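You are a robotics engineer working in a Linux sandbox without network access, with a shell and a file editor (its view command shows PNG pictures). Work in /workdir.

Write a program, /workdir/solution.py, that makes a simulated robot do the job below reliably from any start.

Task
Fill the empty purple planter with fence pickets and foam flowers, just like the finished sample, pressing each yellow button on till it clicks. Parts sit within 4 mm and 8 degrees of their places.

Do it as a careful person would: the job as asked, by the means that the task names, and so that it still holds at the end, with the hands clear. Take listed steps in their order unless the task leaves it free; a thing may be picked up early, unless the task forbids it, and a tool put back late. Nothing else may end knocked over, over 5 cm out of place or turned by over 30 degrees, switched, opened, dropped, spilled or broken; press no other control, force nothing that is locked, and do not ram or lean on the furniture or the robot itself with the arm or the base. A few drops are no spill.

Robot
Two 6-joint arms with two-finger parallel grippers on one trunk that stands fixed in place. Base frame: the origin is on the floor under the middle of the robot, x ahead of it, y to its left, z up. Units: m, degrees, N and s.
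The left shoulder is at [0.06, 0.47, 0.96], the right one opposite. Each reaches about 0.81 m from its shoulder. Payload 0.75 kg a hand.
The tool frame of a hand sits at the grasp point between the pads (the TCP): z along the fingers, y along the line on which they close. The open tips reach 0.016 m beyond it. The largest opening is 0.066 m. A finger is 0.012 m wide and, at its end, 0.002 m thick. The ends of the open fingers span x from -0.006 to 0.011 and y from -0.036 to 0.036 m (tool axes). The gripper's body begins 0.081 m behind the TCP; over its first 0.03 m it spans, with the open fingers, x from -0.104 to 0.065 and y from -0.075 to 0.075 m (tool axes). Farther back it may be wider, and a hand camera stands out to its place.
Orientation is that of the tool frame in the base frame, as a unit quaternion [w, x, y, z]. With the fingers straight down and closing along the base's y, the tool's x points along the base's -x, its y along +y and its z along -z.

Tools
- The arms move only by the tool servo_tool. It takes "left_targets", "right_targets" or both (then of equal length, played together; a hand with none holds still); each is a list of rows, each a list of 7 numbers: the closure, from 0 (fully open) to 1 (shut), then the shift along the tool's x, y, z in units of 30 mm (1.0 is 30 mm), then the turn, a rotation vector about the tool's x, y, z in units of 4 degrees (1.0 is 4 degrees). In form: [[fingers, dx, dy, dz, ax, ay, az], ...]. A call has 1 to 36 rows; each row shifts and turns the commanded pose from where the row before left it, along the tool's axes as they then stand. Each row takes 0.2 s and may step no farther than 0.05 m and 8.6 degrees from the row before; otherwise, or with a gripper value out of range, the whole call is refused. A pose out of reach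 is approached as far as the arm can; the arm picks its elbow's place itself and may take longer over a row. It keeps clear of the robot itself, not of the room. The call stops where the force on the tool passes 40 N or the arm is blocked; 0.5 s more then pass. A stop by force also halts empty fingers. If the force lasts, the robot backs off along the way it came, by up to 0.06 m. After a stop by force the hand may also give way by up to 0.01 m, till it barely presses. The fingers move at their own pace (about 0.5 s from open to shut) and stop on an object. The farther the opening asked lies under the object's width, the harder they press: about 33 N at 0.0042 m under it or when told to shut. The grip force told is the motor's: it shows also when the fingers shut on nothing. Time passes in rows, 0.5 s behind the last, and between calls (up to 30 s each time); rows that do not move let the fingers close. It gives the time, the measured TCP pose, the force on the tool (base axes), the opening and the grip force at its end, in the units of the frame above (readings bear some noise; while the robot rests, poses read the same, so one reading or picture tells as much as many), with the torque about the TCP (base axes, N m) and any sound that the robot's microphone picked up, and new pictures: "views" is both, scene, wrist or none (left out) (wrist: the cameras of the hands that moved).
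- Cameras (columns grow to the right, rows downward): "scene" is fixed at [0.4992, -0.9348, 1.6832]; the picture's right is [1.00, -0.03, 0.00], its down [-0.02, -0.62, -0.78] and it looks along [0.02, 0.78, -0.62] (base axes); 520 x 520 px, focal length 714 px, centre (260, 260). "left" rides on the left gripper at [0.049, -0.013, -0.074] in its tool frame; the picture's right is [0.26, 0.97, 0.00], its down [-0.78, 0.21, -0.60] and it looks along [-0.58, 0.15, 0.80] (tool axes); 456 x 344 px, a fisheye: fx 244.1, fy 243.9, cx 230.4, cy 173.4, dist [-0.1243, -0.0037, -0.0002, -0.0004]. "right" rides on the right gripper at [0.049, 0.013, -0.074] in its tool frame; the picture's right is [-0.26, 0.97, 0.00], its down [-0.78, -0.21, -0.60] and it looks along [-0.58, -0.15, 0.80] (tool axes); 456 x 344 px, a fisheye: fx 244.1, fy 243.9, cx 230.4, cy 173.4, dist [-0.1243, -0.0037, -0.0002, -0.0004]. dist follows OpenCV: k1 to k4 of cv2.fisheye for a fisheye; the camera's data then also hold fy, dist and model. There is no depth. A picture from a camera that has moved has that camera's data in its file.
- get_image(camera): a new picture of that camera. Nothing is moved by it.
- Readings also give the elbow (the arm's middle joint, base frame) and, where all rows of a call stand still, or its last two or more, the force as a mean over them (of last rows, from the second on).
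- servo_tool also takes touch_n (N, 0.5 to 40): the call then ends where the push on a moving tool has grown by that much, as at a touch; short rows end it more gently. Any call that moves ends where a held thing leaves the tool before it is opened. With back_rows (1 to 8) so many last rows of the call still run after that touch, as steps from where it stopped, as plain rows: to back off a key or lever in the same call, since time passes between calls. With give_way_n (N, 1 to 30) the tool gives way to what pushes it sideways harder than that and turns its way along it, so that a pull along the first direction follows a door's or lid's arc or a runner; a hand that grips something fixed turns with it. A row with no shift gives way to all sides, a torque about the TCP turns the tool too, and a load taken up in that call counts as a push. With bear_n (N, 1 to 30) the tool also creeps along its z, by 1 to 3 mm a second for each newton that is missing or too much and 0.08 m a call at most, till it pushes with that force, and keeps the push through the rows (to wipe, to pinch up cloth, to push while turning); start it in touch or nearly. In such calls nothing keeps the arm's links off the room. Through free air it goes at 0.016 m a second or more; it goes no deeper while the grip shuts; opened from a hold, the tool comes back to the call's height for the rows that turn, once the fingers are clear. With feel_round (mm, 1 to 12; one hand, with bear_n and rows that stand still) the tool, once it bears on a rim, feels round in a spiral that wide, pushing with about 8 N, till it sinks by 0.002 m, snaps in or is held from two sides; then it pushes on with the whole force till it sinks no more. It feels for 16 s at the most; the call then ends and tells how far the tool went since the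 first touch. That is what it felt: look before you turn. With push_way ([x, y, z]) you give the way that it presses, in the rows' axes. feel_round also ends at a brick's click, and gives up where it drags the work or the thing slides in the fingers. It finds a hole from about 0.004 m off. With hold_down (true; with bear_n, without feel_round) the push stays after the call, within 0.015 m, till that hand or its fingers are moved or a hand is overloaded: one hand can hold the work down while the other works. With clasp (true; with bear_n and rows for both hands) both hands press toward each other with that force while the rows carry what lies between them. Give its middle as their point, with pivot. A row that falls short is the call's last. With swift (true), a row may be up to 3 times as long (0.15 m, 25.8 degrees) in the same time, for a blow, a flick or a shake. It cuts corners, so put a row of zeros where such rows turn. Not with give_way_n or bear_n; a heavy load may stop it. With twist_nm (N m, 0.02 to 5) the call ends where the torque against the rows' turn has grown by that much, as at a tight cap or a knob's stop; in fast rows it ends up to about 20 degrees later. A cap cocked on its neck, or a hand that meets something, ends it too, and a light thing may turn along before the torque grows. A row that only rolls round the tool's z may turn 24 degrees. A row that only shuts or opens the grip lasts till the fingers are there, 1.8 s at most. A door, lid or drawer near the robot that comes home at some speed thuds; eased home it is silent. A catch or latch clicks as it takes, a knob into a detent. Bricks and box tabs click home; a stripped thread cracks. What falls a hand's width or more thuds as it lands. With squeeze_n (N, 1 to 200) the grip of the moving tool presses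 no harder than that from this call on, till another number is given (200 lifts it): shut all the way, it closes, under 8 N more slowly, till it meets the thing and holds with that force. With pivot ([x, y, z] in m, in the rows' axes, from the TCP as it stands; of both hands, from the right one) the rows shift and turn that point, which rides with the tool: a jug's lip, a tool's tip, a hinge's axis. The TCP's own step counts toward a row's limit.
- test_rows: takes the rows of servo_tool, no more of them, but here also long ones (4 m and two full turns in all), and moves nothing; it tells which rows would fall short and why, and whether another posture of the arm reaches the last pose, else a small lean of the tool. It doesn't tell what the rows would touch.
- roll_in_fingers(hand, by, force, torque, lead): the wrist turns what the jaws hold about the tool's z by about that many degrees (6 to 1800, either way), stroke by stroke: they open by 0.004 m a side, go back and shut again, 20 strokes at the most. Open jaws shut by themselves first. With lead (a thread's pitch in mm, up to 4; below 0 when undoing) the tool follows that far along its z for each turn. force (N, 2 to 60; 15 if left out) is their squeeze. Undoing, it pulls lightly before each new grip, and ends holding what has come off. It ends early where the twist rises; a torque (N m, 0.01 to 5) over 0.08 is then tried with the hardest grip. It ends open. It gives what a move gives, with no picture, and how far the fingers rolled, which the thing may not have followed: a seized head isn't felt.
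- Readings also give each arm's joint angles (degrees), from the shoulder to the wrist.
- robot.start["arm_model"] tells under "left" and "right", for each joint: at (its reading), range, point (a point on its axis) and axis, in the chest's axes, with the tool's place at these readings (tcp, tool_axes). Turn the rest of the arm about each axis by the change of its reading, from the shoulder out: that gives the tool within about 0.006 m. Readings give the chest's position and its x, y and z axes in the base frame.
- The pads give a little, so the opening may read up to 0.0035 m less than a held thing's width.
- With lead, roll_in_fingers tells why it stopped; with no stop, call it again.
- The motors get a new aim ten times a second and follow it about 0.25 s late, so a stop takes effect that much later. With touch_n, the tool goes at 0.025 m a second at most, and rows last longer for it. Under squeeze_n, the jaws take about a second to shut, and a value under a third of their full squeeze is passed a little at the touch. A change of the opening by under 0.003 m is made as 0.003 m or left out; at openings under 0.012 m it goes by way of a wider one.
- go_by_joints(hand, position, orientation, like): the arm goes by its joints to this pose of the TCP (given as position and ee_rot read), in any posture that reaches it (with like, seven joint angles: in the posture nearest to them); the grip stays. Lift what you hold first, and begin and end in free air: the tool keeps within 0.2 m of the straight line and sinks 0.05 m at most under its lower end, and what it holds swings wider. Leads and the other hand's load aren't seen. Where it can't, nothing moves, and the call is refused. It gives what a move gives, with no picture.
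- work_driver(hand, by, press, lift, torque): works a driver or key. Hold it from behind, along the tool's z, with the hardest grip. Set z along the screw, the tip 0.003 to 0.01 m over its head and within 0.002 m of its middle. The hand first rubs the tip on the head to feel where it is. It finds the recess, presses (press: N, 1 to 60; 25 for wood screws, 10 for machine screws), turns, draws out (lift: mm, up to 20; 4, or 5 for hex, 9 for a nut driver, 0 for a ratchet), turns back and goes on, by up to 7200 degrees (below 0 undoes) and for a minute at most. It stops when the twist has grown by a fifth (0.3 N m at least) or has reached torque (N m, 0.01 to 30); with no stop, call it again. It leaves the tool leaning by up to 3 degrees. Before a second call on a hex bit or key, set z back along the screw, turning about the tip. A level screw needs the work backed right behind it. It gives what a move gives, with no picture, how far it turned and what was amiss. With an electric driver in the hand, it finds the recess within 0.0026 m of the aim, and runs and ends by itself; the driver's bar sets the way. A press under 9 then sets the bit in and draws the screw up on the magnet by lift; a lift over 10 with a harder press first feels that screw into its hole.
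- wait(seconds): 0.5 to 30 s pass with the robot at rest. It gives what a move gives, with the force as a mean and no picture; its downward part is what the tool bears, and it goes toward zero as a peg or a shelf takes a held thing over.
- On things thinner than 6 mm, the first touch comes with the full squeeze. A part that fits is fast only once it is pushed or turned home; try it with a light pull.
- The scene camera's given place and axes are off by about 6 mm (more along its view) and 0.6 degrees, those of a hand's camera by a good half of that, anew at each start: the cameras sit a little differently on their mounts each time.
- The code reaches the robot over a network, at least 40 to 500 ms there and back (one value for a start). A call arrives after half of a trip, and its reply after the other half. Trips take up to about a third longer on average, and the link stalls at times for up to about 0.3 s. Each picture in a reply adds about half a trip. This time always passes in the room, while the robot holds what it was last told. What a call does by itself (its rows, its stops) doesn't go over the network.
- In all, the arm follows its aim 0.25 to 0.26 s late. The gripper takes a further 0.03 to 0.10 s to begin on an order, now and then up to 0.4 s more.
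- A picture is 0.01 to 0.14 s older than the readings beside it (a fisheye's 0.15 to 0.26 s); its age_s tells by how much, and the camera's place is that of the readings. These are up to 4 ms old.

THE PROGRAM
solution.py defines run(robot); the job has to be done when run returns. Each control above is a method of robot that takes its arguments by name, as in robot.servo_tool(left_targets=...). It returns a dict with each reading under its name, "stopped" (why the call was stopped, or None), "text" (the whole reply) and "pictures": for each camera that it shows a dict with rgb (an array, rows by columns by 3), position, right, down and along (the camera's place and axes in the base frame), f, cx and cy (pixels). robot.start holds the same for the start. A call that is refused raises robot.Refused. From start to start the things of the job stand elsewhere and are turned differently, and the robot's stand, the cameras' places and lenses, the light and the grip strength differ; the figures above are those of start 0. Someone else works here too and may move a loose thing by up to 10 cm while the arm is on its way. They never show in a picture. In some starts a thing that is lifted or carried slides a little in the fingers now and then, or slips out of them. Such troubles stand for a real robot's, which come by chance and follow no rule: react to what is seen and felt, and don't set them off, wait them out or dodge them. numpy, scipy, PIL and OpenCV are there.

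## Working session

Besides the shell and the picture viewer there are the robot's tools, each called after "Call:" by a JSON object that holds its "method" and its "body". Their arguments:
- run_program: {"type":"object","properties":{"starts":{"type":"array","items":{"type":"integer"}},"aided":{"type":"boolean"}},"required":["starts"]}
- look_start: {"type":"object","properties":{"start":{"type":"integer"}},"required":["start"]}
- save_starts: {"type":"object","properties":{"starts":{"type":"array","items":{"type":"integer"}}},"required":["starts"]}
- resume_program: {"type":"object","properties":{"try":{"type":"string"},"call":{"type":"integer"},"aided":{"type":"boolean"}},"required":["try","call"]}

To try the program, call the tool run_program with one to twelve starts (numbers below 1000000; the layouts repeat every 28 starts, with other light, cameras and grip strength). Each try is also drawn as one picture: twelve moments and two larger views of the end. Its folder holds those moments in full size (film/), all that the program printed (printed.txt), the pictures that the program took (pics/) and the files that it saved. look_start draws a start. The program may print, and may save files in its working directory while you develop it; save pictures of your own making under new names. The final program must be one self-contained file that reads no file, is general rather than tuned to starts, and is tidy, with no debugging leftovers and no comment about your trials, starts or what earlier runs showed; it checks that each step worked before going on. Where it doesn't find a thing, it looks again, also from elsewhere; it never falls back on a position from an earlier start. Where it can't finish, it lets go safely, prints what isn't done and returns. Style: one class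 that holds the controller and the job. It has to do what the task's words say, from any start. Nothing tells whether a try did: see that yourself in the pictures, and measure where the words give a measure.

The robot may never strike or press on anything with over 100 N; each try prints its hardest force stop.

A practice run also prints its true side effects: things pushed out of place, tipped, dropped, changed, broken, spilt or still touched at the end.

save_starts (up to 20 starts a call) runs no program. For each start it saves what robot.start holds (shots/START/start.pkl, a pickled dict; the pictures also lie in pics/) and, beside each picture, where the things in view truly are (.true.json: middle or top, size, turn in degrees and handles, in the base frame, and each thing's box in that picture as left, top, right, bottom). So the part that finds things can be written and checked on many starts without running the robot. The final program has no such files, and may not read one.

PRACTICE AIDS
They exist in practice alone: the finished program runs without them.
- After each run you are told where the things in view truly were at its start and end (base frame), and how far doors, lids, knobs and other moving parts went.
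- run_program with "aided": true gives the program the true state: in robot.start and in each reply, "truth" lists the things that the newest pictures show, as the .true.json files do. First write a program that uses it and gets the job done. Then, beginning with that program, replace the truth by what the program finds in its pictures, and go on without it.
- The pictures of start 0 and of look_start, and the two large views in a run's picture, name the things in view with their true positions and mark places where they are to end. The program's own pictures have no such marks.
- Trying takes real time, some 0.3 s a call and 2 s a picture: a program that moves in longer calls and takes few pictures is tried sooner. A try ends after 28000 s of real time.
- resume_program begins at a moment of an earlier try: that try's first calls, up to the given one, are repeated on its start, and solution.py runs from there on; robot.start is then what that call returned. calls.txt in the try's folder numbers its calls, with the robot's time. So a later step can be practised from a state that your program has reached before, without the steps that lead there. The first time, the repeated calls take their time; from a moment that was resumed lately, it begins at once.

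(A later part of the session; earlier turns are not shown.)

View /workdir/v/ends.png

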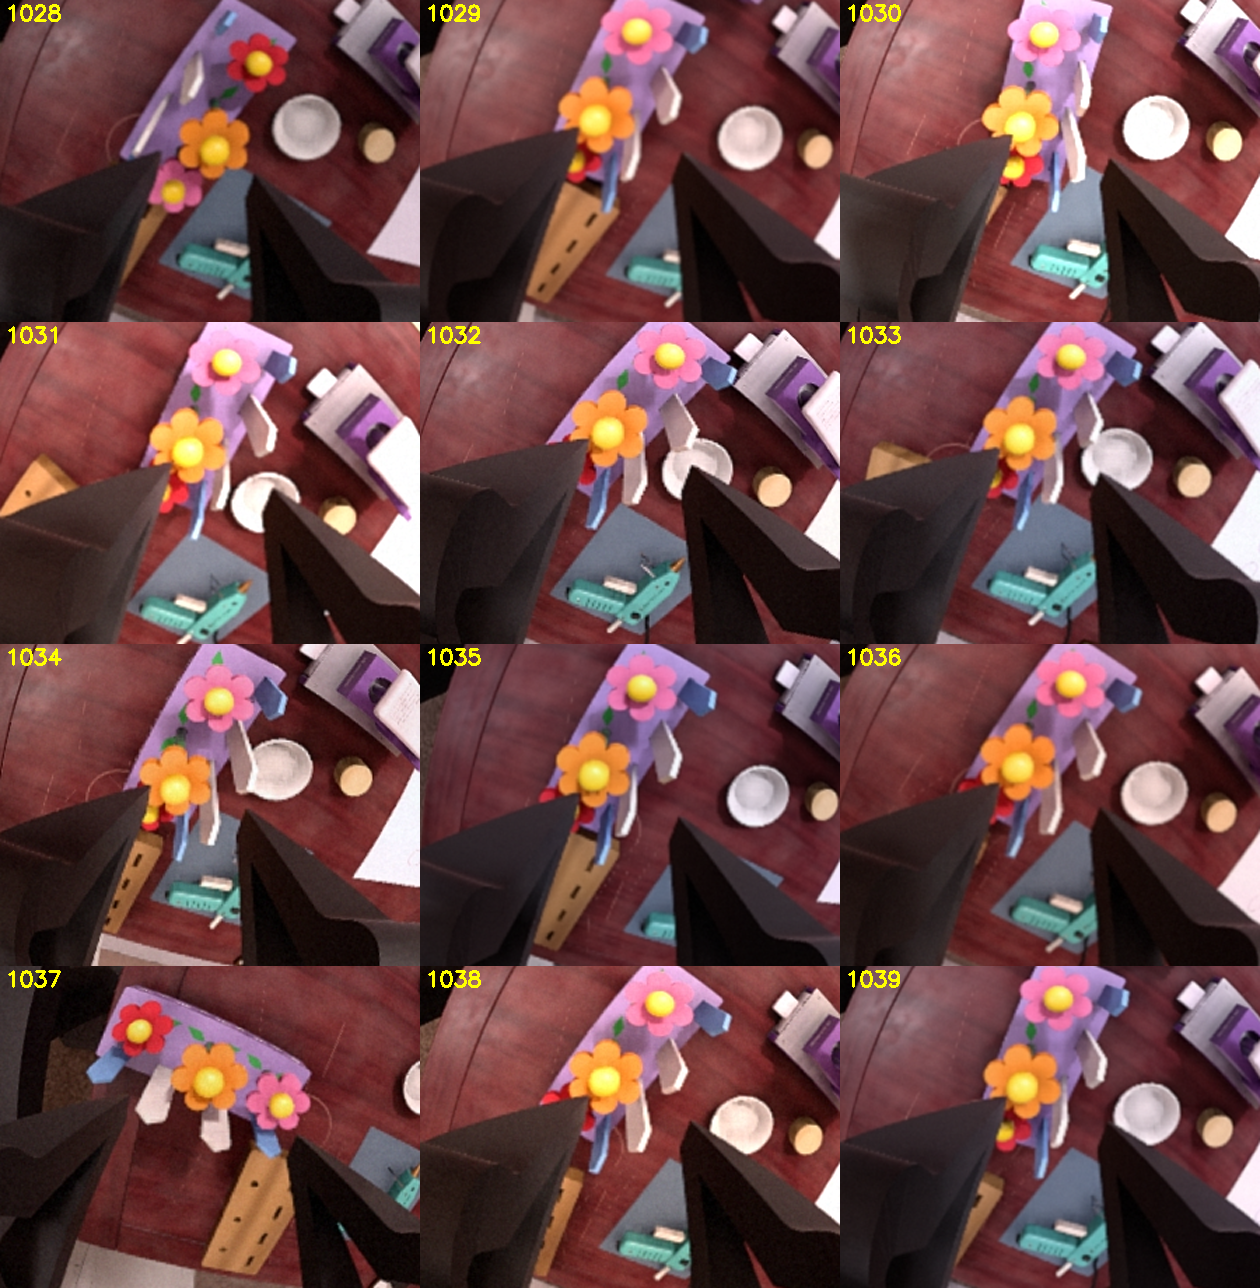

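```bash
cd /workdir; cat pics.py; for s in 1033 1038; do ls runs/055_start$s/pics | wc -l; tail -1 runs/055_start$s/calls.txt; done; ls runs/055_start1033/pics | head -4; python3 - <<'EOF'
from PIL import Image
for s in (1033,1038):
    im=Image.open('/workdir/runs/055_start%d/film.png'%s);print(im.size)
EOF
```

```text
import sys,glob,cv2,numpy as np
d='runs/'+sys.argv[1];t0,t1=float(sys.argv[2]),float(sys.argv[3]);every=int(sys.argv[4]) if len(sys.argv)>4 else 1
times={int(l.split()[0]):float(l.split()[1]) for l in open(d+'/calls.txt') if l[0].isdigit()}
ps=sorted(glob.glob(d+'/pics/*.png'),key=lambda f:int(f.split('/')[-1].split('_')[0]))
calls=[k for k,l in zip(times,open(d+'/calls.txt')) if 'get_image' in l]
ps=[p for p in ps if not p.split('/')[-1].startswith('000')]
print(len(ps),len(calls));tiles=[]
for p,c in [(p,c) for p,c in zip(ps,calls) if t0<=times[c]<=t1][::every]:
    im=cv2.resize(cv2.imread(p),(320,241),interpolation=cv2.INTER_AREA)
    cv2.putText(im,'%s %d'%(p.split('/')[-1][:-4],times[c]),(3,16),0,0.5,(0,255,255),1);tiles.append(im)
while len(tiles)%4: tiles.append(0*tiles[0])
cv2.imwrite('v/p.png',np.vstack([np.hstack(tiles[i:i+4]) for i in range(0,len(tiles),4)]));print(len(tiles))
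374
748 1191.0 s servo_tool
566
1201 1881.0 s servo_tool
000_left.json
000_left.png
000_right.json
000_right.png
(1280, 1000)
(1280, 1000)
```

```bash
cd /workdir; python3 pics.py 055_start1033 0 1200 5; python3 - <<'EOF'
import cv2,numpy as np
im=cv2.imread('/workdir/v/p.png');T=[im[r:r+241,c:c+320] for r in range(0,im.shape[0],241) for c in range(0,1280,320)]
T=[cv2.resize(t,(224,169),interpolation=cv2.INTER_AREA) for t in T]
while len(T)%8:T.append(0*T[0])
cv2.imwrite('/workdir/v/p.png',np.vstack([np.hstack(T[i:i+8]) for i in range(0,len(T),8)]))
EOF
```

```text
184 184
40
```

View /workdir/v/p.png

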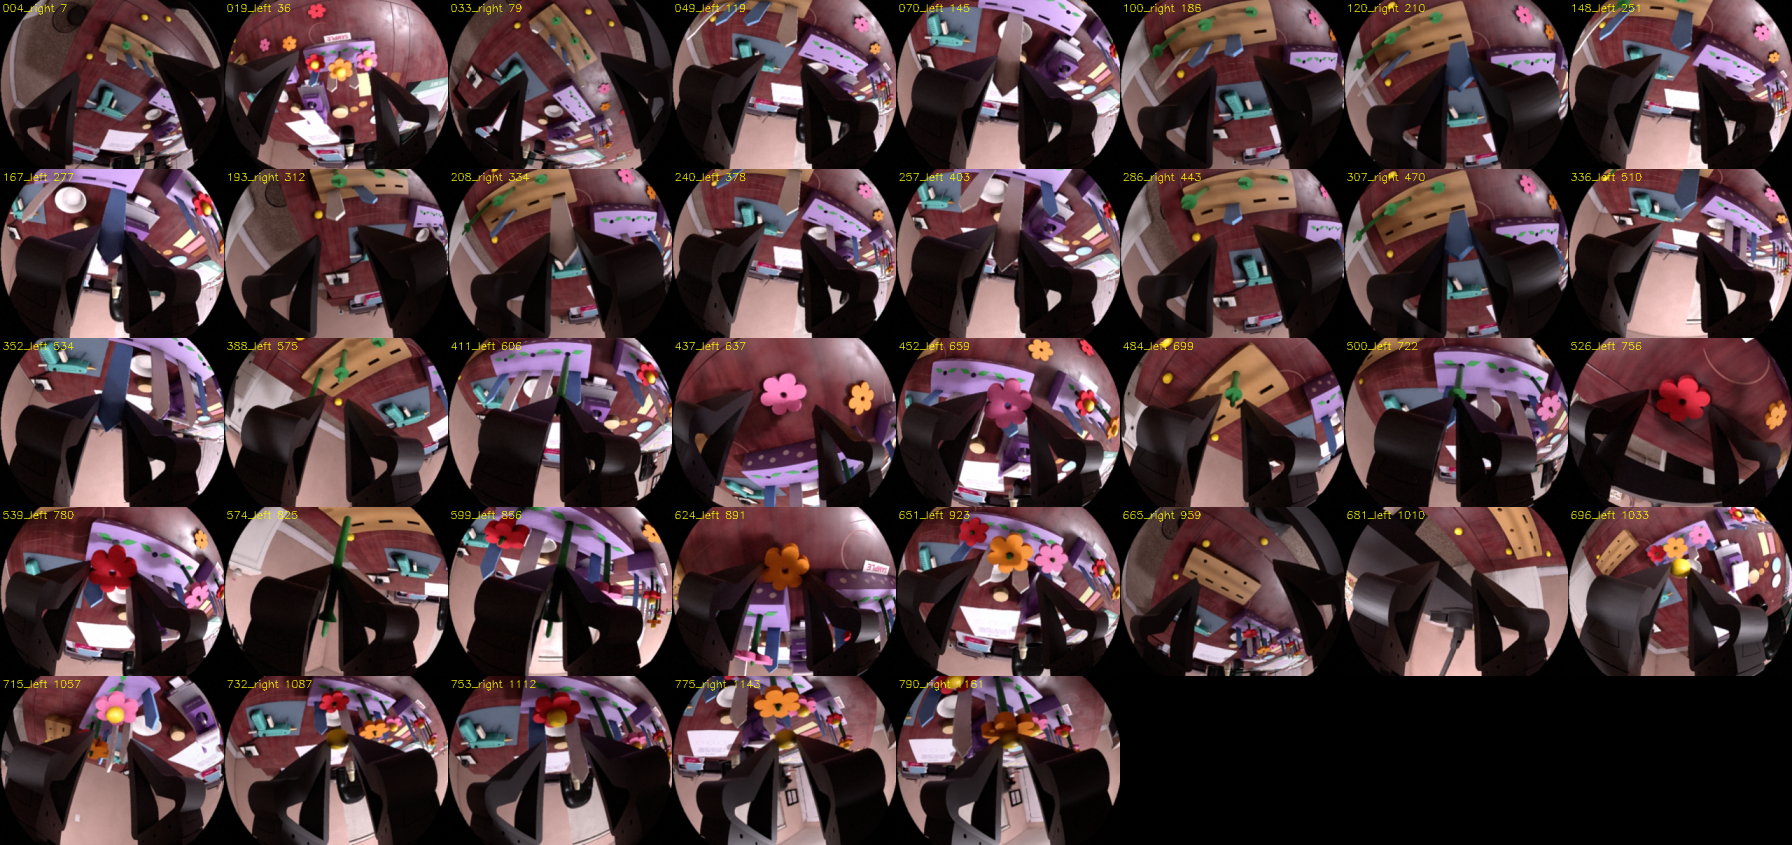

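```bash
cd /workdir; python3 pics.py 055_start1033 922 1025 1; cp v/p.png v/q.png; python3 pics.py 055_start1038 0 1900 7; python3 - <<'EOF'
import cv2,numpy as np
im=cv2.imread('/workdir/v/p.png');T=[im[r:r+241,c:c+320] for r in range(0,im.shape[0],241) for c in range(0,1280,320)]
T=[cv2.resize(t,(224,169),interpolation=cv2.INTER_AREA) for t in T]
while len(T)%8:T.append(0*T[0])
cv2.imwrite('/workdir/v/p.png',np.vstack([np.hstack(T[i:i+8]) for i in range(0,len(T),8)]))
EOF
```

```text
184 184
16
280 280
40
```

View /workdir/v/q.png

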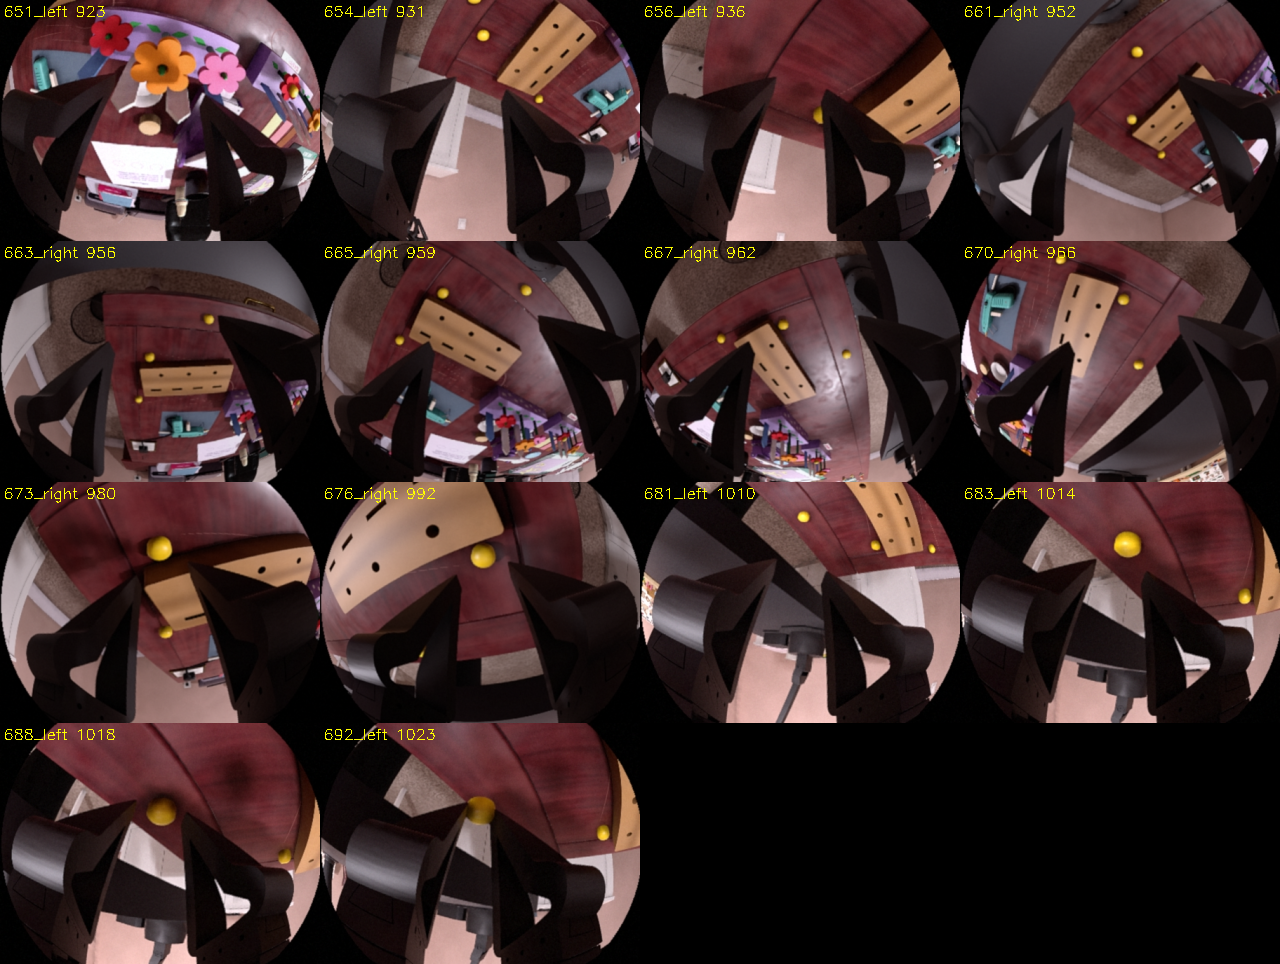

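View /workdir/v/p.png

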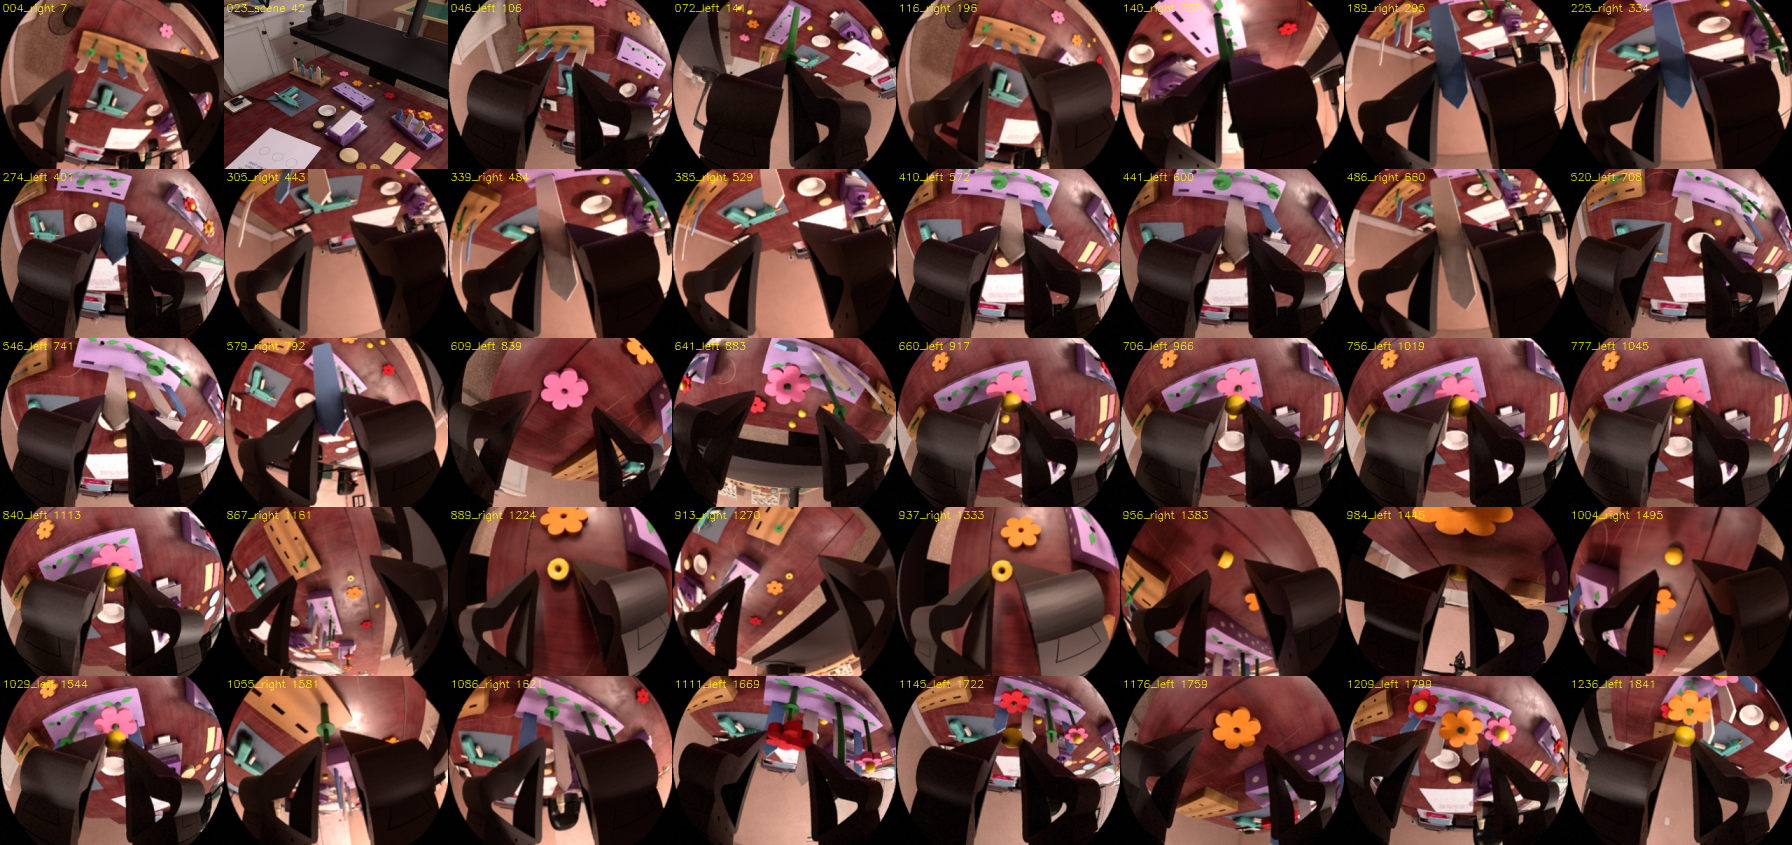

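```bash
cd /workdir
cmp solution.py final_055.py
```

```text
(no output)
```

Call:
{"method": "run_program", "body": {"starts": [1040,1041,1042,1043,1044,1045,1046,1047]}}

```text
start 1040: the program ran to its end; ended at 1155 s after 669 calls; force stops 0; side effects: none; picture: runs/056_start1040/film.png
truly, at the start (base frame, m): doll planter middle [0.386, 0.08, 0.778], turned -95.0 degrees; short fence picket middle [0.481, -0.157, 0.816], turned -83.0 degrees; tall fence picket middle [0.485, -0.202, 0.828], turned -83.0 degrees; tall fence picket middle [0.469, -0.068, 0.828], turned -83.0 degrees; short fence picket middle [0.475, -0.113, 0.816], turned -83.0 degrees; medium flower stem middle [0.439, -0.14, 0.81], turned -83.0 degrees; foam blossom middle [0.281, 0.08, 0.764], turned 162.0 degrees; tall flower stem middle [0.446, -0.194, 0.823], turned -83.0 degrees; foam blossom middle [0.438, 0.245, 0.764], turned 155.0 degrees; short flower stem middle [0.433, -0.085, 0.799], turned -83.0 degrees; foam blossom middle [0.239, 0.204, 0.764], turned 71.0 degrees; flower button middle [0.311, -0.043, 0.766], turned -44.0 degrees; flower button middle [0.499, 0.181, 0.766], turned 103.0 degrees; flower button middle [0.371, -0.066, 0.766], turned 89.0 degrees; stick holder middle [0.461, -0.137, 0.771], turned -83.0 degrees; punch lever middle [0.617, 0.235, 0.847], turned to -0.0 degrees (shut 0.0, open 20.0)
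truly, at the end (base frame, m): doll planter middle [0.386, 0.08, 0.778], turned -95.0 degrees; short fence picket middle [0.403, 0.012, 0.822], turned -95.0 degrees; tall fence picket middle [0.412, 0.101, 0.834], turned -95.0 degrees; tall fence picket middle [0.408, 0.056, 0.834], turned -95.0 degrees; short fence picket middle [0.416, 0.146, 0.822], turned -95.0 degrees; medium flower stem middle [0.378, 0.136, 0.819], turned -20.0 degrees; foam blossom middle [0.377, 0.136, 0.856], turned -156.0 degrees; tall flower stem middle [0.375, 0.081, 0.832], turned -35.0 degrees; foam blossom middle [0.375, 0.081, 0.881], turned 144.0 degrees; foam blossom middle [0.37, 0.026, 0.834], turned -93.0 degrees; flower button middle [0.378, 0.136, 0.866], turned -5.0 degrees; flower button middle [0.375, 0.081, 0.891], turned -114.0 degrees; flower button middle [0.369, 0.027, 0.844], turned 71.0 degrees; sample planter middle [0.437, 0.4, 0.829], turned -97.0 degrees; foam strip middle [0.583, 0.52, 0.761], turned -95.0 degrees; foam strip middle [0.579, 0.465, 0.761], turned -91.0 degrees
truly, parts that move: punch lever turns from 0 (shut) to 20 (open) degrees: -0 at the start, -0 to -0 on the way, -0 at the end; glue gun trigger slides from 0 (shut) to 10 (open) mm: -0 at the start, -0 to -0 on the way, -0 at the end; punch catch drawer slides from 0 (shut) to 62 (open) mm: 0 at the start, 0 to 0 on the way, 0 at the end; punch ram slides from 0 (shut) to 22 (open) mm: 22 at the start, 22 to 22 on the way, 22 at the end; glue gun switch slides from 0 (shut) to 9 (open) mm: 0 at the start, 0 to 0 on the way, 0 at the end; right desk drawer slides from 0 (shut) to 320 (open) mm: 0 at the start, 0 to 0 on the way, 0 at the end
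Setback: the orange blossom is not where it should be.

start 1041: the program ran to its end; ended at 948 s after 749 calls; force stops 0; side effects: none; picture: runs/056_start1041/film.png
truly, at the start (base frame, m): doll planter middle [0.455, 0.091, 0.778], turned -79.0 degrees; short fence picket middle [0.472, -0.154, 0.816], turned -84.0 degrees; tall fence picket middle [0.476, -0.198, 0.828], turned -84.0 degrees; tall fence picket middle [0.463, -0.064, 0.828], turned -84.0 degrees; short fence picket middle [0.468, -0.109, 0.816], turned -84.0 degrees; medium flower stem middle [0.432, -0.135, 0.81], turned -84.0 degrees; foam blossom middle [0.357, -0.077, 0.764], turned 126.0 degrees; tall flower stem middle [0.437, -0.19, 0.823], turned -84.0 degrees; foam blossom middle [0.298, 0.172, 0.764], turned -95.0 degrees; short flower stem middle [0.426, -0.08, 0.799], turned -84.0 degrees; foam blossom middle [0.309, 0.054, 0.764], turned 48.0 degrees; flower button middle [0.326, -0.213, 0.766], turned -28.0 degrees; flower button middle [0.271, -0.097, 0.766], turned 149.0 degrees; flower button middle [0.374, 0.131, 0.766], turned 155.0 degrees; stick holder middle [0.453, -0.133, 0.771], turned -84.0 degrees; sample planter middle [0.365, 0.381, 0.829], turned -104.0 degrees
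truly, at the end (base frame, m): doll planter middle [0.454, 0.09, 0.778], turned -78.0 degrees; short fence picket middle [0.492, 0.03, 0.822], turned -77.0 degrees; tall fence picket middle [0.472, 0.117, 0.834], turned -77.0 degrees; tall fence picket middle [0.482, 0.074, 0.834], turned -78.0 degrees; short fence picket middle [0.463, 0.161, 0.822], turned -77.0 degrees; medium flower stem middle [0.43, 0.141, 0.819], turned -33.0 degrees; foam blossom middle [0.43, 0.141, 0.856], turned -137.0 degrees; tall flower stem middle [0.442, 0.087, 0.832], turned -16.0 degrees; foam blossom middle [0.442, 0.087, 0.881], turned -16.0 degrees; short flower stem middle [0.454, 0.034, 0.808], turned -63.0 degrees; foam blossom middle [0.455, 0.034, 0.834], turned -78.0 degrees; flower button middle [0.454, 0.034, 0.844], turned 58.0 degrees; flower button middle [0.442, 0.087, 0.891], turned -140.0 degrees; flower button middle [0.43, 0.141, 0.866], turned 107.0 degrees; sample planter middle [0.365, 0.381, 0.829], turned -104.0 degrees; foam strip middle [0.583, 0.52, 0.761], turned -95.0 degrees
truly, parts that move: glue gun trigger slides from 0 (shut) to 10 (open) mm: -0 at the start, -0 to -0 on the way, -0 at the end; punch lever turns from 0 (shut) to 20 (open) degrees: -0 at the start, -0 to -0 on the way, -0 at the end; punch catch drawer slides from 0 (shut) to 62 (open) mm: 0 at the start, 0 to 0 on the way, 0 at the end; punch ram slides from 0 (shut) to 22 (open) mm: 22 at the start, 22 to 22 on the way, 22 at the end

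start 1042: the program ran to its end; ended at 1244 s after 858 calls; force stops 1, the hardest at 40 N; side effects: none; picture: runs/056_start1042/film.png
truly, at the start (base frame, m): doll planter middle [0.495, 0.176, 0.778], turned 91.0 degrees; short fence picket middle [0.526, -0.114, 0.816], turned -95.0 degrees; tall fence picket middle [0.521, -0.159, 0.828], turned -95.0 degrees; tall fence picket middle [0.532, -0.024, 0.828], turned -95.0 degrees; short fence picket middle [0.529, -0.069, 0.816], turned -95.0 degrees; medium flower stem middle [0.489, -0.088, 0.81], turned -95.0 degrees; foam blossom middle [0.415, -0.086, 0.764], turned -176.0 degrees; tall flower stem middle [0.484, -0.143, 0.823], turned -95.0 degrees; foam blossom middle [0.328, 0.319, 0.764], turned -89.0 degrees; short flower stem middle [0.493, -0.033, 0.799], turned -95.0 degrees; foam blossom middle [0.374, 0.145, 0.764], turned -44.0 degrees; flower button middle [0.319, 0.041, 0.766], turned 50.0 degrees; flower button middle [0.418, 0.19, 0.766], turned 72.0 degrees; flower button middle [0.337, -0.048, 0.766], turned -168.0 degrees; sample planter middle [0.441, 0.409, 0.829], turned -99.0 degrees; punch lever middle [0.667, 0.285, 0.847], turned to -0.0 degrees (shut 0.0, open 20.0)
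truly, at the end (base frame, m): doll planter middle [0.494, 0.176, 0.778], turned 92.0 degrees; short fence picket middle [0.468, 0.243, 0.822], turned -88.0 degrees; tall fence picket middle [0.471, 0.154, 0.834], turned -88.0 degrees; tall fence picket middle [0.47, 0.198, 0.834], turned -88.0 degrees; short fence picket middle [0.472, 0.108, 0.822], turned -88.0 degrees; medium flower stem middle [0.508, 0.121, 0.819], turned -13.0 degrees; foam blossom middle [0.509, 0.121, 0.856], turned -148.0 degrees; tall flower stem middle [0.506, 0.177, 0.832], turned -15.0 degrees; foam blossom middle [0.505, 0.177, 0.881], turned -27.0 degrees; foam blossom middle [0.505, 0.231, 0.834], turned 33.0 degrees; flower button middle [0.505, 0.231, 0.844], turned 112.0 degrees; flower button middle [0.506, 0.177, 0.891], turned 0.0 degrees; flower button middle [0.508, 0.121, 0.866], turned -124.0 degrees; sample planter middle [0.441, 0.409, 0.829], turned -99.0 degrees; foam strip middle [0.629, 0.515, 0.761], turned -91.0 degrees; foam strip middle [0.633, 0.57, 0.761], turned -95.0 degrees
truly, parts that move: punch lever turns from 0 (shut) to 20 (open) degrees: -0 at the start, -0 to -0 on the way, -0 at the end; glue gun trigger slides from 0 (shut) to 10 (open) mm: -0 at the start, -0 to -0 on the way, -0 at the end; punch catch drawer slides from 0 (shut) to 62 (open) mm: 0 at the start, 0 to 0 on the way, 0 at the end; punch ram slides from 0 (shut) to 22 (open) mm: 22 at the start, 22 to 22 on the way, 22 at the end; right desk drawer slides from 0 (shut) to 320 (open) mm: 0 at the start, 0 to 0 on the way, 0 at the end
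Setback: the arm was stopped: stopped in row 1 (left hand): the force on the tool passed its limit at 40 N (the readings are from after the stop); the commanded pose is now the measured one.

start 1043: the program ran to its end; ended at 1077 s after 819 calls; force stops 0; side effects: none; picture: runs/056_start1043/film.png
truly, at the start (base frame, m): doll planter middle [0.476, 0.083, 0.778], turned -96.0 degrees; short fence picket middle [0.485, -0.18, 0.816], turned -89.0 degrees; tall fence picket middle [0.485, -0.225, 0.828], turned -89.0 degrees; tall fence picket middle [0.483, -0.09, 0.828], turned -89.0 degrees; short fence picket middle [0.484, -0.135, 0.816], turned -89.0 degrees; medium flower stem middle [0.446, -0.158, 0.81], turned -89.0 degrees; foam blossom middle [0.366, -0.035, 0.764], turned 55.0 degrees; tall flower stem middle [0.447, -0.213, 0.823], turned -89.0 degrees; foam blossom middle [0.381, 0.149, 0.764], turned 179.0 degrees; short flower stem middle [0.445, -0.103, 0.799], turned -89.0 degrees; foam blossom middle [0.307, 0.2, 0.764], turned 112.0 degrees; flower button middle [0.304, 0.066, 0.766], turned 142.0 degrees; flower button middle [0.372, -0.12, 0.766], turned 124.0 degrees; flower button middle [0.359, -0.208, 0.766], turned 86.0 degrees; stick holder middle [0.468, -0.158, 0.771], turned -89.0 degrees; glue dish middle [0.57, 0.105, 0.771], turned -90.0 degrees
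truly, at the end (base frame, m): doll planter middle [0.475, 0.082, 0.778], turned -96.0 degrees; short fence picket middle [0.49, 0.013, 0.822], turned -96.0 degrees; tall fence picket middle [0.498, 0.058, 0.834], turned -96.0 degrees; tall fence picket middle [0.503, 0.102, 0.834], turned -96.0 degrees; short fence picket middle [0.506, 0.147, 0.822], turned -96.0 degrees; foam blossom middle [0.468, 0.138, 0.856], turned 83.0 degrees; foam blossom middle [0.462, 0.084, 0.881], turned 144.0 degrees; short flower stem middle [0.457, 0.029, 0.808], turned -52.0 degrees; foam blossom middle [0.457, 0.03, 0.834], turned 24.0 degrees; flower button middle [0.469, 0.138, 0.866], turned -164.0 degrees; flower button middle [0.463, 0.084, 0.891], turned 134.0 degrees; flower button middle [0.457, 0.03, 0.844], turned 19.0 degrees; sample planter middle [0.399, 0.385, 0.829], turned -73.0 degrees; foam strip middle [0.579, 0.465, 0.761], turned -91.0 degrees; foam strip middle [0.575, 0.41, 0.761], turned -87.0 degrees
truly, parts that move: glue gun trigger slides from 0 (shut) to 10 (open) mm: -0 at the start, -0 to -0 on the way, -0 at the end; punch lever turns from 0 (shut) to 20 (open) degrees: -0 at the start, -0 to -0 on the way, -0 at the end; punch ram slides from 0 (shut) to 22 (open) mm: 22 at the start, 22 to 22 on the way, 22 at the end; punch catch drawer slides from 0 (shut) to 62 (open) mm: 0 at the start, 0 to 0 on the way, 0 at the end; right desk drawer slides from 0 (shut) to 320 (open) mm: 0 at the start, 0 to 0 on the way, 0 at the end; glue gun switch slides from 0 (shut) to 9 (open) mm: 0 at the start, 0 to 0 on the way, 0 at the end

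start 1044: the program ran to its end; ended at 1128 s after 755 calls; force stops 0; side effects: none; picture: runs/056_start1044/film.png
truly, at the start (base frame, m): doll planter middle [0.453, 0.09, 0.778], turned -96.0 degrees; short fence picket middle [0.488, -0.153, 0.816], turned -90.0 degrees; tall fence picket middle [0.487, -0.198, 0.828], turned -90.0 degrees; tall fence picket middle [0.487, -0.063, 0.828], turned -90.0 degrees; short fence picket middle [0.488, -0.108, 0.816], turned -90.0 degrees; medium flower stem middle [0.449, -0.131, 0.81], turned -90.0 degrees; foam blossom middle [0.383, -0.064, 0.764], turned 137.0 degrees; tall flower stem middle [0.449, -0.186, 0.823], turned -90.0 degrees; foam blossom middle [0.287, 0.085, 0.764], turned -50.0 degrees; short flower stem middle [0.449, -0.076, 0.799], turned -90.0 degrees; foam blossom middle [0.289, 0.239, 0.764], turned 29.0 degrees; flower button middle [0.289, 0.01, 0.766], turned -51.0 degrees; flower button middle [0.284, -0.132, 0.766], turned -155.0 degrees; flower button middle [0.294, -0.035, 0.766], turned 147.0 degrees; stick holder middle [0.471, -0.131, 0.771], turned -90.0 degrees; glue gun trigger middle [0.594, -0.063, 0.775], slid to -0.0 (shut 0.0, open 0.01)
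truly, at the end (base frame, m): doll planter middle [0.453, 0.09, 0.778], turned -96.0 degrees; short fence picket middle [0.468, 0.021, 0.822], turned -96.0 degrees; tall fence picket middle [0.475, 0.066, 0.834], turned -96.0 degrees; tall fence picket middle [0.479, 0.11, 0.834], turned -95.0 degrees; short fence picket middle [0.484, 0.155, 0.822], turned -96.0 degrees; medium flower stem middle [0.447, 0.146, 0.819], turned 8.0 degrees; foam blossom middle [0.448, 0.146, 0.856], turned -157.0 degrees; tall flower stem middle [0.441, 0.091, 0.832], turned -21.0 degrees; foam blossom middle [0.441, 0.09, 0.881], turned -36.0 degrees; short flower stem middle [0.435, 0.037, 0.808], turned -67.0 degrees; foam blossom middle [0.435, 0.038, 0.834], turned 84.0 degrees; flower button middle [0.441, 0.091, 0.891], turned -59.0 degrees; flower button middle [0.435, 0.037, 0.844], turned -29.0 degrees; flower button middle [0.447, 0.146, 0.866], turned 169.0 degrees; sample planter middle [0.405, 0.299, 0.829], turned -76.0 degrees; foam strip middle [0.579, 0.465, 0.761], turned -91.0 degrees
truly, parts that move: glue gun trigger slides from 0 (shut) to 10 (open) mm: -0 at the start, -0 to -0 on the way, -0 at the end; middle right desk drawer slides from 0 (shut) to 320 (open) mm: 0 at the start, 0 to 0 on the way, 0 at the end; punch lever turns from 0 (shut) to 20 (open) degrees: -0 at the start, -0 to -0 on the way, -0 at the end; punch ram slides from 0 (shut) to 22 (open) mm: 22 at the start, 22 to 22 on the way, 22 at the end; punch catch drawer slides from 0 (shut) to 62 (open) mm: 0 at the start, 0 to 0 on the way, 0 at the end; right desk drawer slides from 0 (shut) to 320 (open) mm: 0 at the start, 0 to 0 on the way, 0 at the end
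Setback: the pink blossom is not where it should be.

start 1045: the program ran to its end; ended at 1176 s after 875 calls; force stops 0; side effects: none; picture: runs/056_start1045/film.png
truly, at the start (base frame, m): doll planter middle [0.451, 0.14, 0.778], turned 88.0 degrees; short fence picket middle [0.452, -0.153, 0.816], turned -77.0 degrees; tall fence picket middle [0.462, -0.197, 0.828], turned -77.0 degrees; tall fence picket middle [0.431, -0.065, 0.828], turned -77.0 degrees; short fence picket middle [0.442, -0.109, 0.816], turned -77.0 degrees; medium flower stem middle [0.409, -0.14, 0.81], turned -77.0 degrees; foam blossom middle [0.271, 0.111, 0.764], turned -47.0 degrees; tall flower stem middle [0.422, -0.193, 0.823], turned -77.0 degrees; foam blossom middle [0.344, 0.152, 0.764], turned -43.0 degrees; short flower stem middle [0.397, -0.086, 0.799], turned -77.0 degrees; foam blossom middle [0.281, 0.293, 0.764], turned -149.0 degrees; flower button middle [0.336, 0.011, 0.766], turned -43.0 degrees; flower button middle [0.301, -0.085, 0.766], turned 43.0 degrees; flower button middle [0.333, -0.174, 0.766], turned -33.0 degrees; stick holder middle [0.431, -0.135, 0.771], turned -77.0 degrees; sample planter middle [0.417, 0.381, 0.829], turned -107.0 degrees
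truly, at the end (base frame, m): doll planter middle [0.45, 0.139, 0.778], turned 87.0 degrees; short fence picket middle [0.423, 0.073, 0.822], turned -93.0 degrees; tall fence picket middle [0.425, 0.118, 0.834], turned -93.0 degrees; tall fence picket middle [0.429, 0.163, 0.834], turned -93.0 degrees; short fence picket middle [0.429, 0.208, 0.822], turned -93.0 degrees; medium flower stem middle [0.459, 0.083, 0.819], turned -18.0 degrees; foam blossom middle [0.458, 0.083, 0.856], turned -93.0 degrees; tall flower stem middle [0.462, 0.139, 0.832], turned -14.0 degrees; foam blossom middle [0.461, 0.139, 0.881], turned 91.0 degrees; foam blossom middle [0.464, 0.193, 0.834], turned -156.0 degrees; flower button middle [0.465, 0.193, 0.844], turned 17.0 degrees; flower button middle [0.462, 0.139, 0.891], turned 76.0 degrees; flower button middle [0.459, 0.083, 0.866], turned -113.0 degrees; sample planter middle [0.417, 0.381, 0.829], turned -107.0 degrees; foam strip middle [0.583, 0.52, 0.761], turned -95.0 degrees; foam strip middle [0.579, 0.465, 0.761], turned -91.0 degrees
truly, parts that move: glue gun trigger slides from 0 (shut) to 10 (open) mm: -0 at the start, -0 to -0 on the way, -0 at the end; punch lever turns from 0 (shut) to 20 (open) degrees: -0 at the start, -0 to -0 on the way, -0 at the end; punch catch drawer slides from 0 (shut) to 62 (open) mm: 0 at the start, 0 to 0 on the way, 0 at the end; punch ram slides from 0 (shut) to 22 (open) mm: 22 at the start, 22 to 22 on the way, 22 at the end; right desk drawer slides from 0 (shut) to 320 (open) mm: 0 at the start, 0 to 0 on the way, 0 at the end

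start 1046: the program ran to its end; ended at 981 s after 783 calls; force stops 0; side effects: none; picture: runs/056_start1046/film.png
truly, at the start (base frame, m): doll planter middle [0.473, 0.145, 0.778], turned 74.0 degrees; short fence picket middle [0.49, -0.123, 0.816], turned -109.0 degrees; tall fence picket middle [0.475, -0.166, 0.828], turned -109.0 degrees; tall fence picket middle [0.518, -0.038, 0.828], turned -109.0 degrees; short fence picket middle [0.505, -0.081, 0.816], turned -109.0 degrees; medium flower stem middle [0.461, -0.09, 0.81], turned -109.0 degrees; foam blossom middle [0.347, -0.109, 0.764], turned -91.0 degrees; tall flower stem middle [0.443, -0.142, 0.823], turned -109.0 degrees; foam blossom middle [0.353, 0.164, 0.764], turned -11.0 degrees; short flower stem middle [0.478, -0.037, 0.799], turned -109.0 degrees; foam blossom middle [0.343, 0.295, 0.764], turned -20.0 degrees; flower button middle [0.386, -0.033, 0.766], turned -19.0 degrees; flower button middle [0.32, 0.057, 0.766], turned -18.0 degrees; flower button middle [0.364, 0.041, 0.766], turned 119.0 degrees; stick holder middle [0.481, -0.097, 0.771], turned -109.0 degrees; sample planter middle [0.455, 0.399, 0.829], turned -73.0 degrees
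truly, at the end (base frame, m): doll planter middle [0.473, 0.145, 0.778], turned 74.0 degrees; short fence picket middle [0.431, 0.086, 0.822], turned -106.0 degrees; tall fence picket middle [0.442, 0.13, 0.834], turned -106.0 degrees; tall fence picket middle [0.454, 0.173, 0.834], turned -106.0 degrees; short fence picket middle [0.468, 0.216, 0.822], turned -105.0 degrees; medium flower stem middle [0.469, 0.088, 0.819], turned -138.0 degrees; foam blossom middle [0.469, 0.089, 0.856], turned 14.0 degrees; tall flower stem middle [0.484, 0.141, 0.832], turned -46.0 degrees; foam blossom middle [0.484, 0.141, 0.881], turned 73.0 degrees; foam blossom middle [0.499, 0.194, 0.834], turned 14.0 degrees; flower button middle [0.469, 0.088, 0.866], turned 24.0 degrees; flower button middle [0.5, 0.194, 0.844], turned 40.0 degrees; flower button middle [0.484, 0.141, 0.891], turned -169.0 degrees; sample planter middle [0.455, 0.399, 0.829], turned -73.0 degrees; foam strip middle [0.629, 0.515, 0.761], turned -91.0 degrees; foam strip middle [0.633, 0.57, 0.761], turned -95.0 degrees
truly, parts that move: glue gun trigger slides from 0 (shut) to 10 (open) mm: -0 at the start, -0 to -0 on the way, -0 at the end; punch lever turns from 0 (shut) to 20 (open) degrees: -0 at the start, -0 to -0 on the way, -0 at the end; punch ram slides from 0 (shut) to 22 (open) mm: 22 at the start, 22 to 22 on the way, 22 at the end; punch catch drawer slides from 0 (shut) to 62 (open) mm: 0 at the start, 0 to 0 on the way, 0 at the end; right desk drawer slides from 0 (shut) to 320 (open) mm: 0 at the start, 0 to 0 on the way, 0 at the end

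start 1047: the program ran to its end; ended at 1306 s after 752 calls; force stops 0; side effects: none; picture: runs/056_start1047/film.png
truly, at the start (base frame, m): doll planter middle [0.449, 0.119, 0.778], turned -86.0 degrees; short fence picket middle [0.464, -0.125, 0.816], turned -95.0 degrees; tall fence picket middle [0.46, -0.169, 0.828], turned -95.0 degrees; tall fence picket middle [0.471, -0.035, 0.828], turned -95.0 degrees; short fence picket middle [0.468, -0.08, 0.816], turned -95.0 degrees; medium flower stem middle [0.427, -0.099, 0.81], turned -95.0 degrees; foam blossom middle [0.32, -0.128, 0.764], turned -135.0 degrees; tall flower stem middle [0.423, -0.154, 0.823], turned -95.0 degrees; foam blossom middle [0.329, 0.168, 0.764], turned -26.0 degrees; short flower stem middle [0.432, -0.044, 0.799], turned -95.0 degrees; foam blossom middle [0.393, 0.259, 0.764], turned 155.0 degrees; flower button middle [0.308, 0.038, 0.766], turned -41.0 degrees; flower button middle [0.343, 0.082, 0.766], turned 43.0 degrees; flower button middle [0.273, -0.016, 0.766], turned 93.0 degrees; stick holder middle [0.449, -0.101, 0.771], turned -95.0 degrees; sample planter middle [0.392, 0.407, 0.829], turned -94.0 degrees
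truly, at the end (base frame, m): doll planter middle [0.448, 0.118, 0.778], turned -87.0 degrees; short fence picket middle [0.476, 0.053, 0.822], turned -87.0 degrees; tall fence picket middle [0.471, 0.142, 0.834], turned -87.0 degrees; tall fence picket middle [0.474, 0.097, 0.834], turned -87.0 degrees; short fence picket middle [0.468, 0.187, 0.822], turned -87.0 degrees; medium flower stem middle [0.433, 0.173, 0.819], turned -30.0 degrees; foam blossom middle [0.433, 0.172, 0.856], turned -86.0 degrees; foam blossom middle [0.436, 0.118, 0.881], turned 94.0 degrees; foam blossom middle [0.439, 0.063, 0.834], turned 153.0 degrees; flower button middle [0.439, 0.063, 0.844], turned 39.0 degrees; flower button middle [0.433, 0.173, 0.866], turned 64.0 degrees; flower button middle [0.436, 0.118, 0.891], turned 51.0 degrees; sample planter middle [0.392, 0.407, 0.829], turned -94.0 degrees; foam strip middle [0.583, 0.52, 0.761], turned -95.0 degrees; foam strip middle [0.579, 0.465, 0.761], turned -91.0 degrees; foam strip middle [0.575, 0.41, 0.761], turned -87.0 degrees
truly, parts that move: glue gun trigger slides from 0 (shut) to 10 (open) mm: -0 at the start, -0 to -0 on the way, -0 at the end; punch lever turns from 0 (shut) to 20 (open) degrees: -0 at the start, -0 to -0 on the way, -0 at the end; punch ram slides from 0 (shut) to 22 (open) mm: 22 at the start, 22 to 22 on the way, 22 at the end; punch catch drawer slides from 0 (shut) to 62 (open) mm: 0 at the start, 0 to 0 on the way, 0 at the end; right desk drawer slides from 0 (shut) to 320 (open) mm: 0 at the start, 0 to 0 on the way, 0 at the end
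Setback: the fingers don't get to the tall picket.
```

```bash
cd /workdir; python3 - <<'EOF'
s=open('chk55.py').read()
new='''
1040:((386,80,-95),[(403,12,822,-95),(412,101,834,-95),(408,56,834,-95),(416,146,822,-95)],[(377,136,856),(375,81,881),(370,26,834)],[(378,136,866),(375,81,891),(369,27,844)]),
1041:((454,90,-78),[(492,30,822,-77),(472,117,834,-77),(482,74,834,-78),(463,161,822,-77)],[(430,141,856),(442,87,881),(455,34,834)],[(454,34,844),(442,87,891),(430,141,866)]),
1042:((494,176,92),[(468,243,822,-88),(471,154,834,-88),(470,198,834,-88),(472,108,822,-88)],[(509,121,856),(505,177,881),(505,231,834)],[(505,231,844),(506,177,891),(508,121,866)]),
1043:((475,82,-96),[(490,13,822,-96),(498,58,834,-96),(503,102,834,-96),(506,147,822,-96)],[(468,138,856),(462,84,881),(457,30,834)],[(469,138,866),(463,84,891),(457,30,844)]),
1044:((453,90,-96),[(468,21,822,-96),(475,66,834,-96),(479,110,834,-95),(484,155,822,-96)],[(448,146,856),(441,90,881),(435,38,834)],[(441,91,891),(435,37,844),(447,146,866)]),
1045:((450,139,87),[(423,73,822,-93),(425,118,834,-93),(429,163,834,-93),(429,208,822,-93)],[(458,83,856),(461,139,881),(464,193,834)],[(465,193,844),(462,139,891),(459,83,866)]),
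1046:((473,145,74),[(431,86,822,-106),(442,130,834,-106),(454,173,834,-106),(468,216,822,-105)],[(469,89,856),(484,141,881),(499,194,834)],[(469,88,866),(500,194,844),(484,141,891)]),
1047:((448,118,-87),[(476,53,822,-87),(471,142,834,-87),(474,97,834,-87),(468,187,822,-87)],[(433,172,856),(436,118,881),(439,63,834)],[(439,63,844),(433,173,866),(436,118,891)]),
}
P='''
open('chk55.py','w').write(s.replace('\n}\nP=',new))
EOF
python3 chk55.py | tail -8
for s in 1040 1042 1044 1047; do echo == $s; python3 - <<EOF
import re
L=[l.split() for l in open('/workdir/runs/056_start$s/calls.txt') if l[0].isdigit()]
t=[float(l[1]) for l in L]
print([(L[i][0],t[i-1],t[i]) for i in range(1,len(t)) if t[i]-t[i-1]>13], [' '.join(l) for l in L if len(l)>4][:5])
EOF
done
```

```text
1040 pickets 1.7 blossoms 1.8 buttons 1.0 picket turn 0
1041 pickets 1.1 blossoms 1.3 buttons 0.9 picket turn 1
1042 pickets 1.3 blossoms 1.2 buttons 1.0 picket turn 0
1043 pickets 1.9 blossoms 1.5 buttons 1.5 picket turn 0
1044 pickets 1.9 blossoms 1.5 buttons 0.5 picket turn 1
1045 pickets 1.8 blossoms 1.2 buttons 0.6 picket turn 0
1046 pickets 2.1 blossoms 0.9 buttons 0.9 picket turn 1
1047 pickets 1.3 blossoms 0.6 buttons 0.7 picket turn 0
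== 1040
[('19', 44.0, 61.8)] []
== 1042
[('19', 42.4, 60.1)] []
== 1044
[('19', 40.5, 57.7), ('28', 73.5, 86.8)] []
== 1047
[('19', 45.5, 64.9)] []
```

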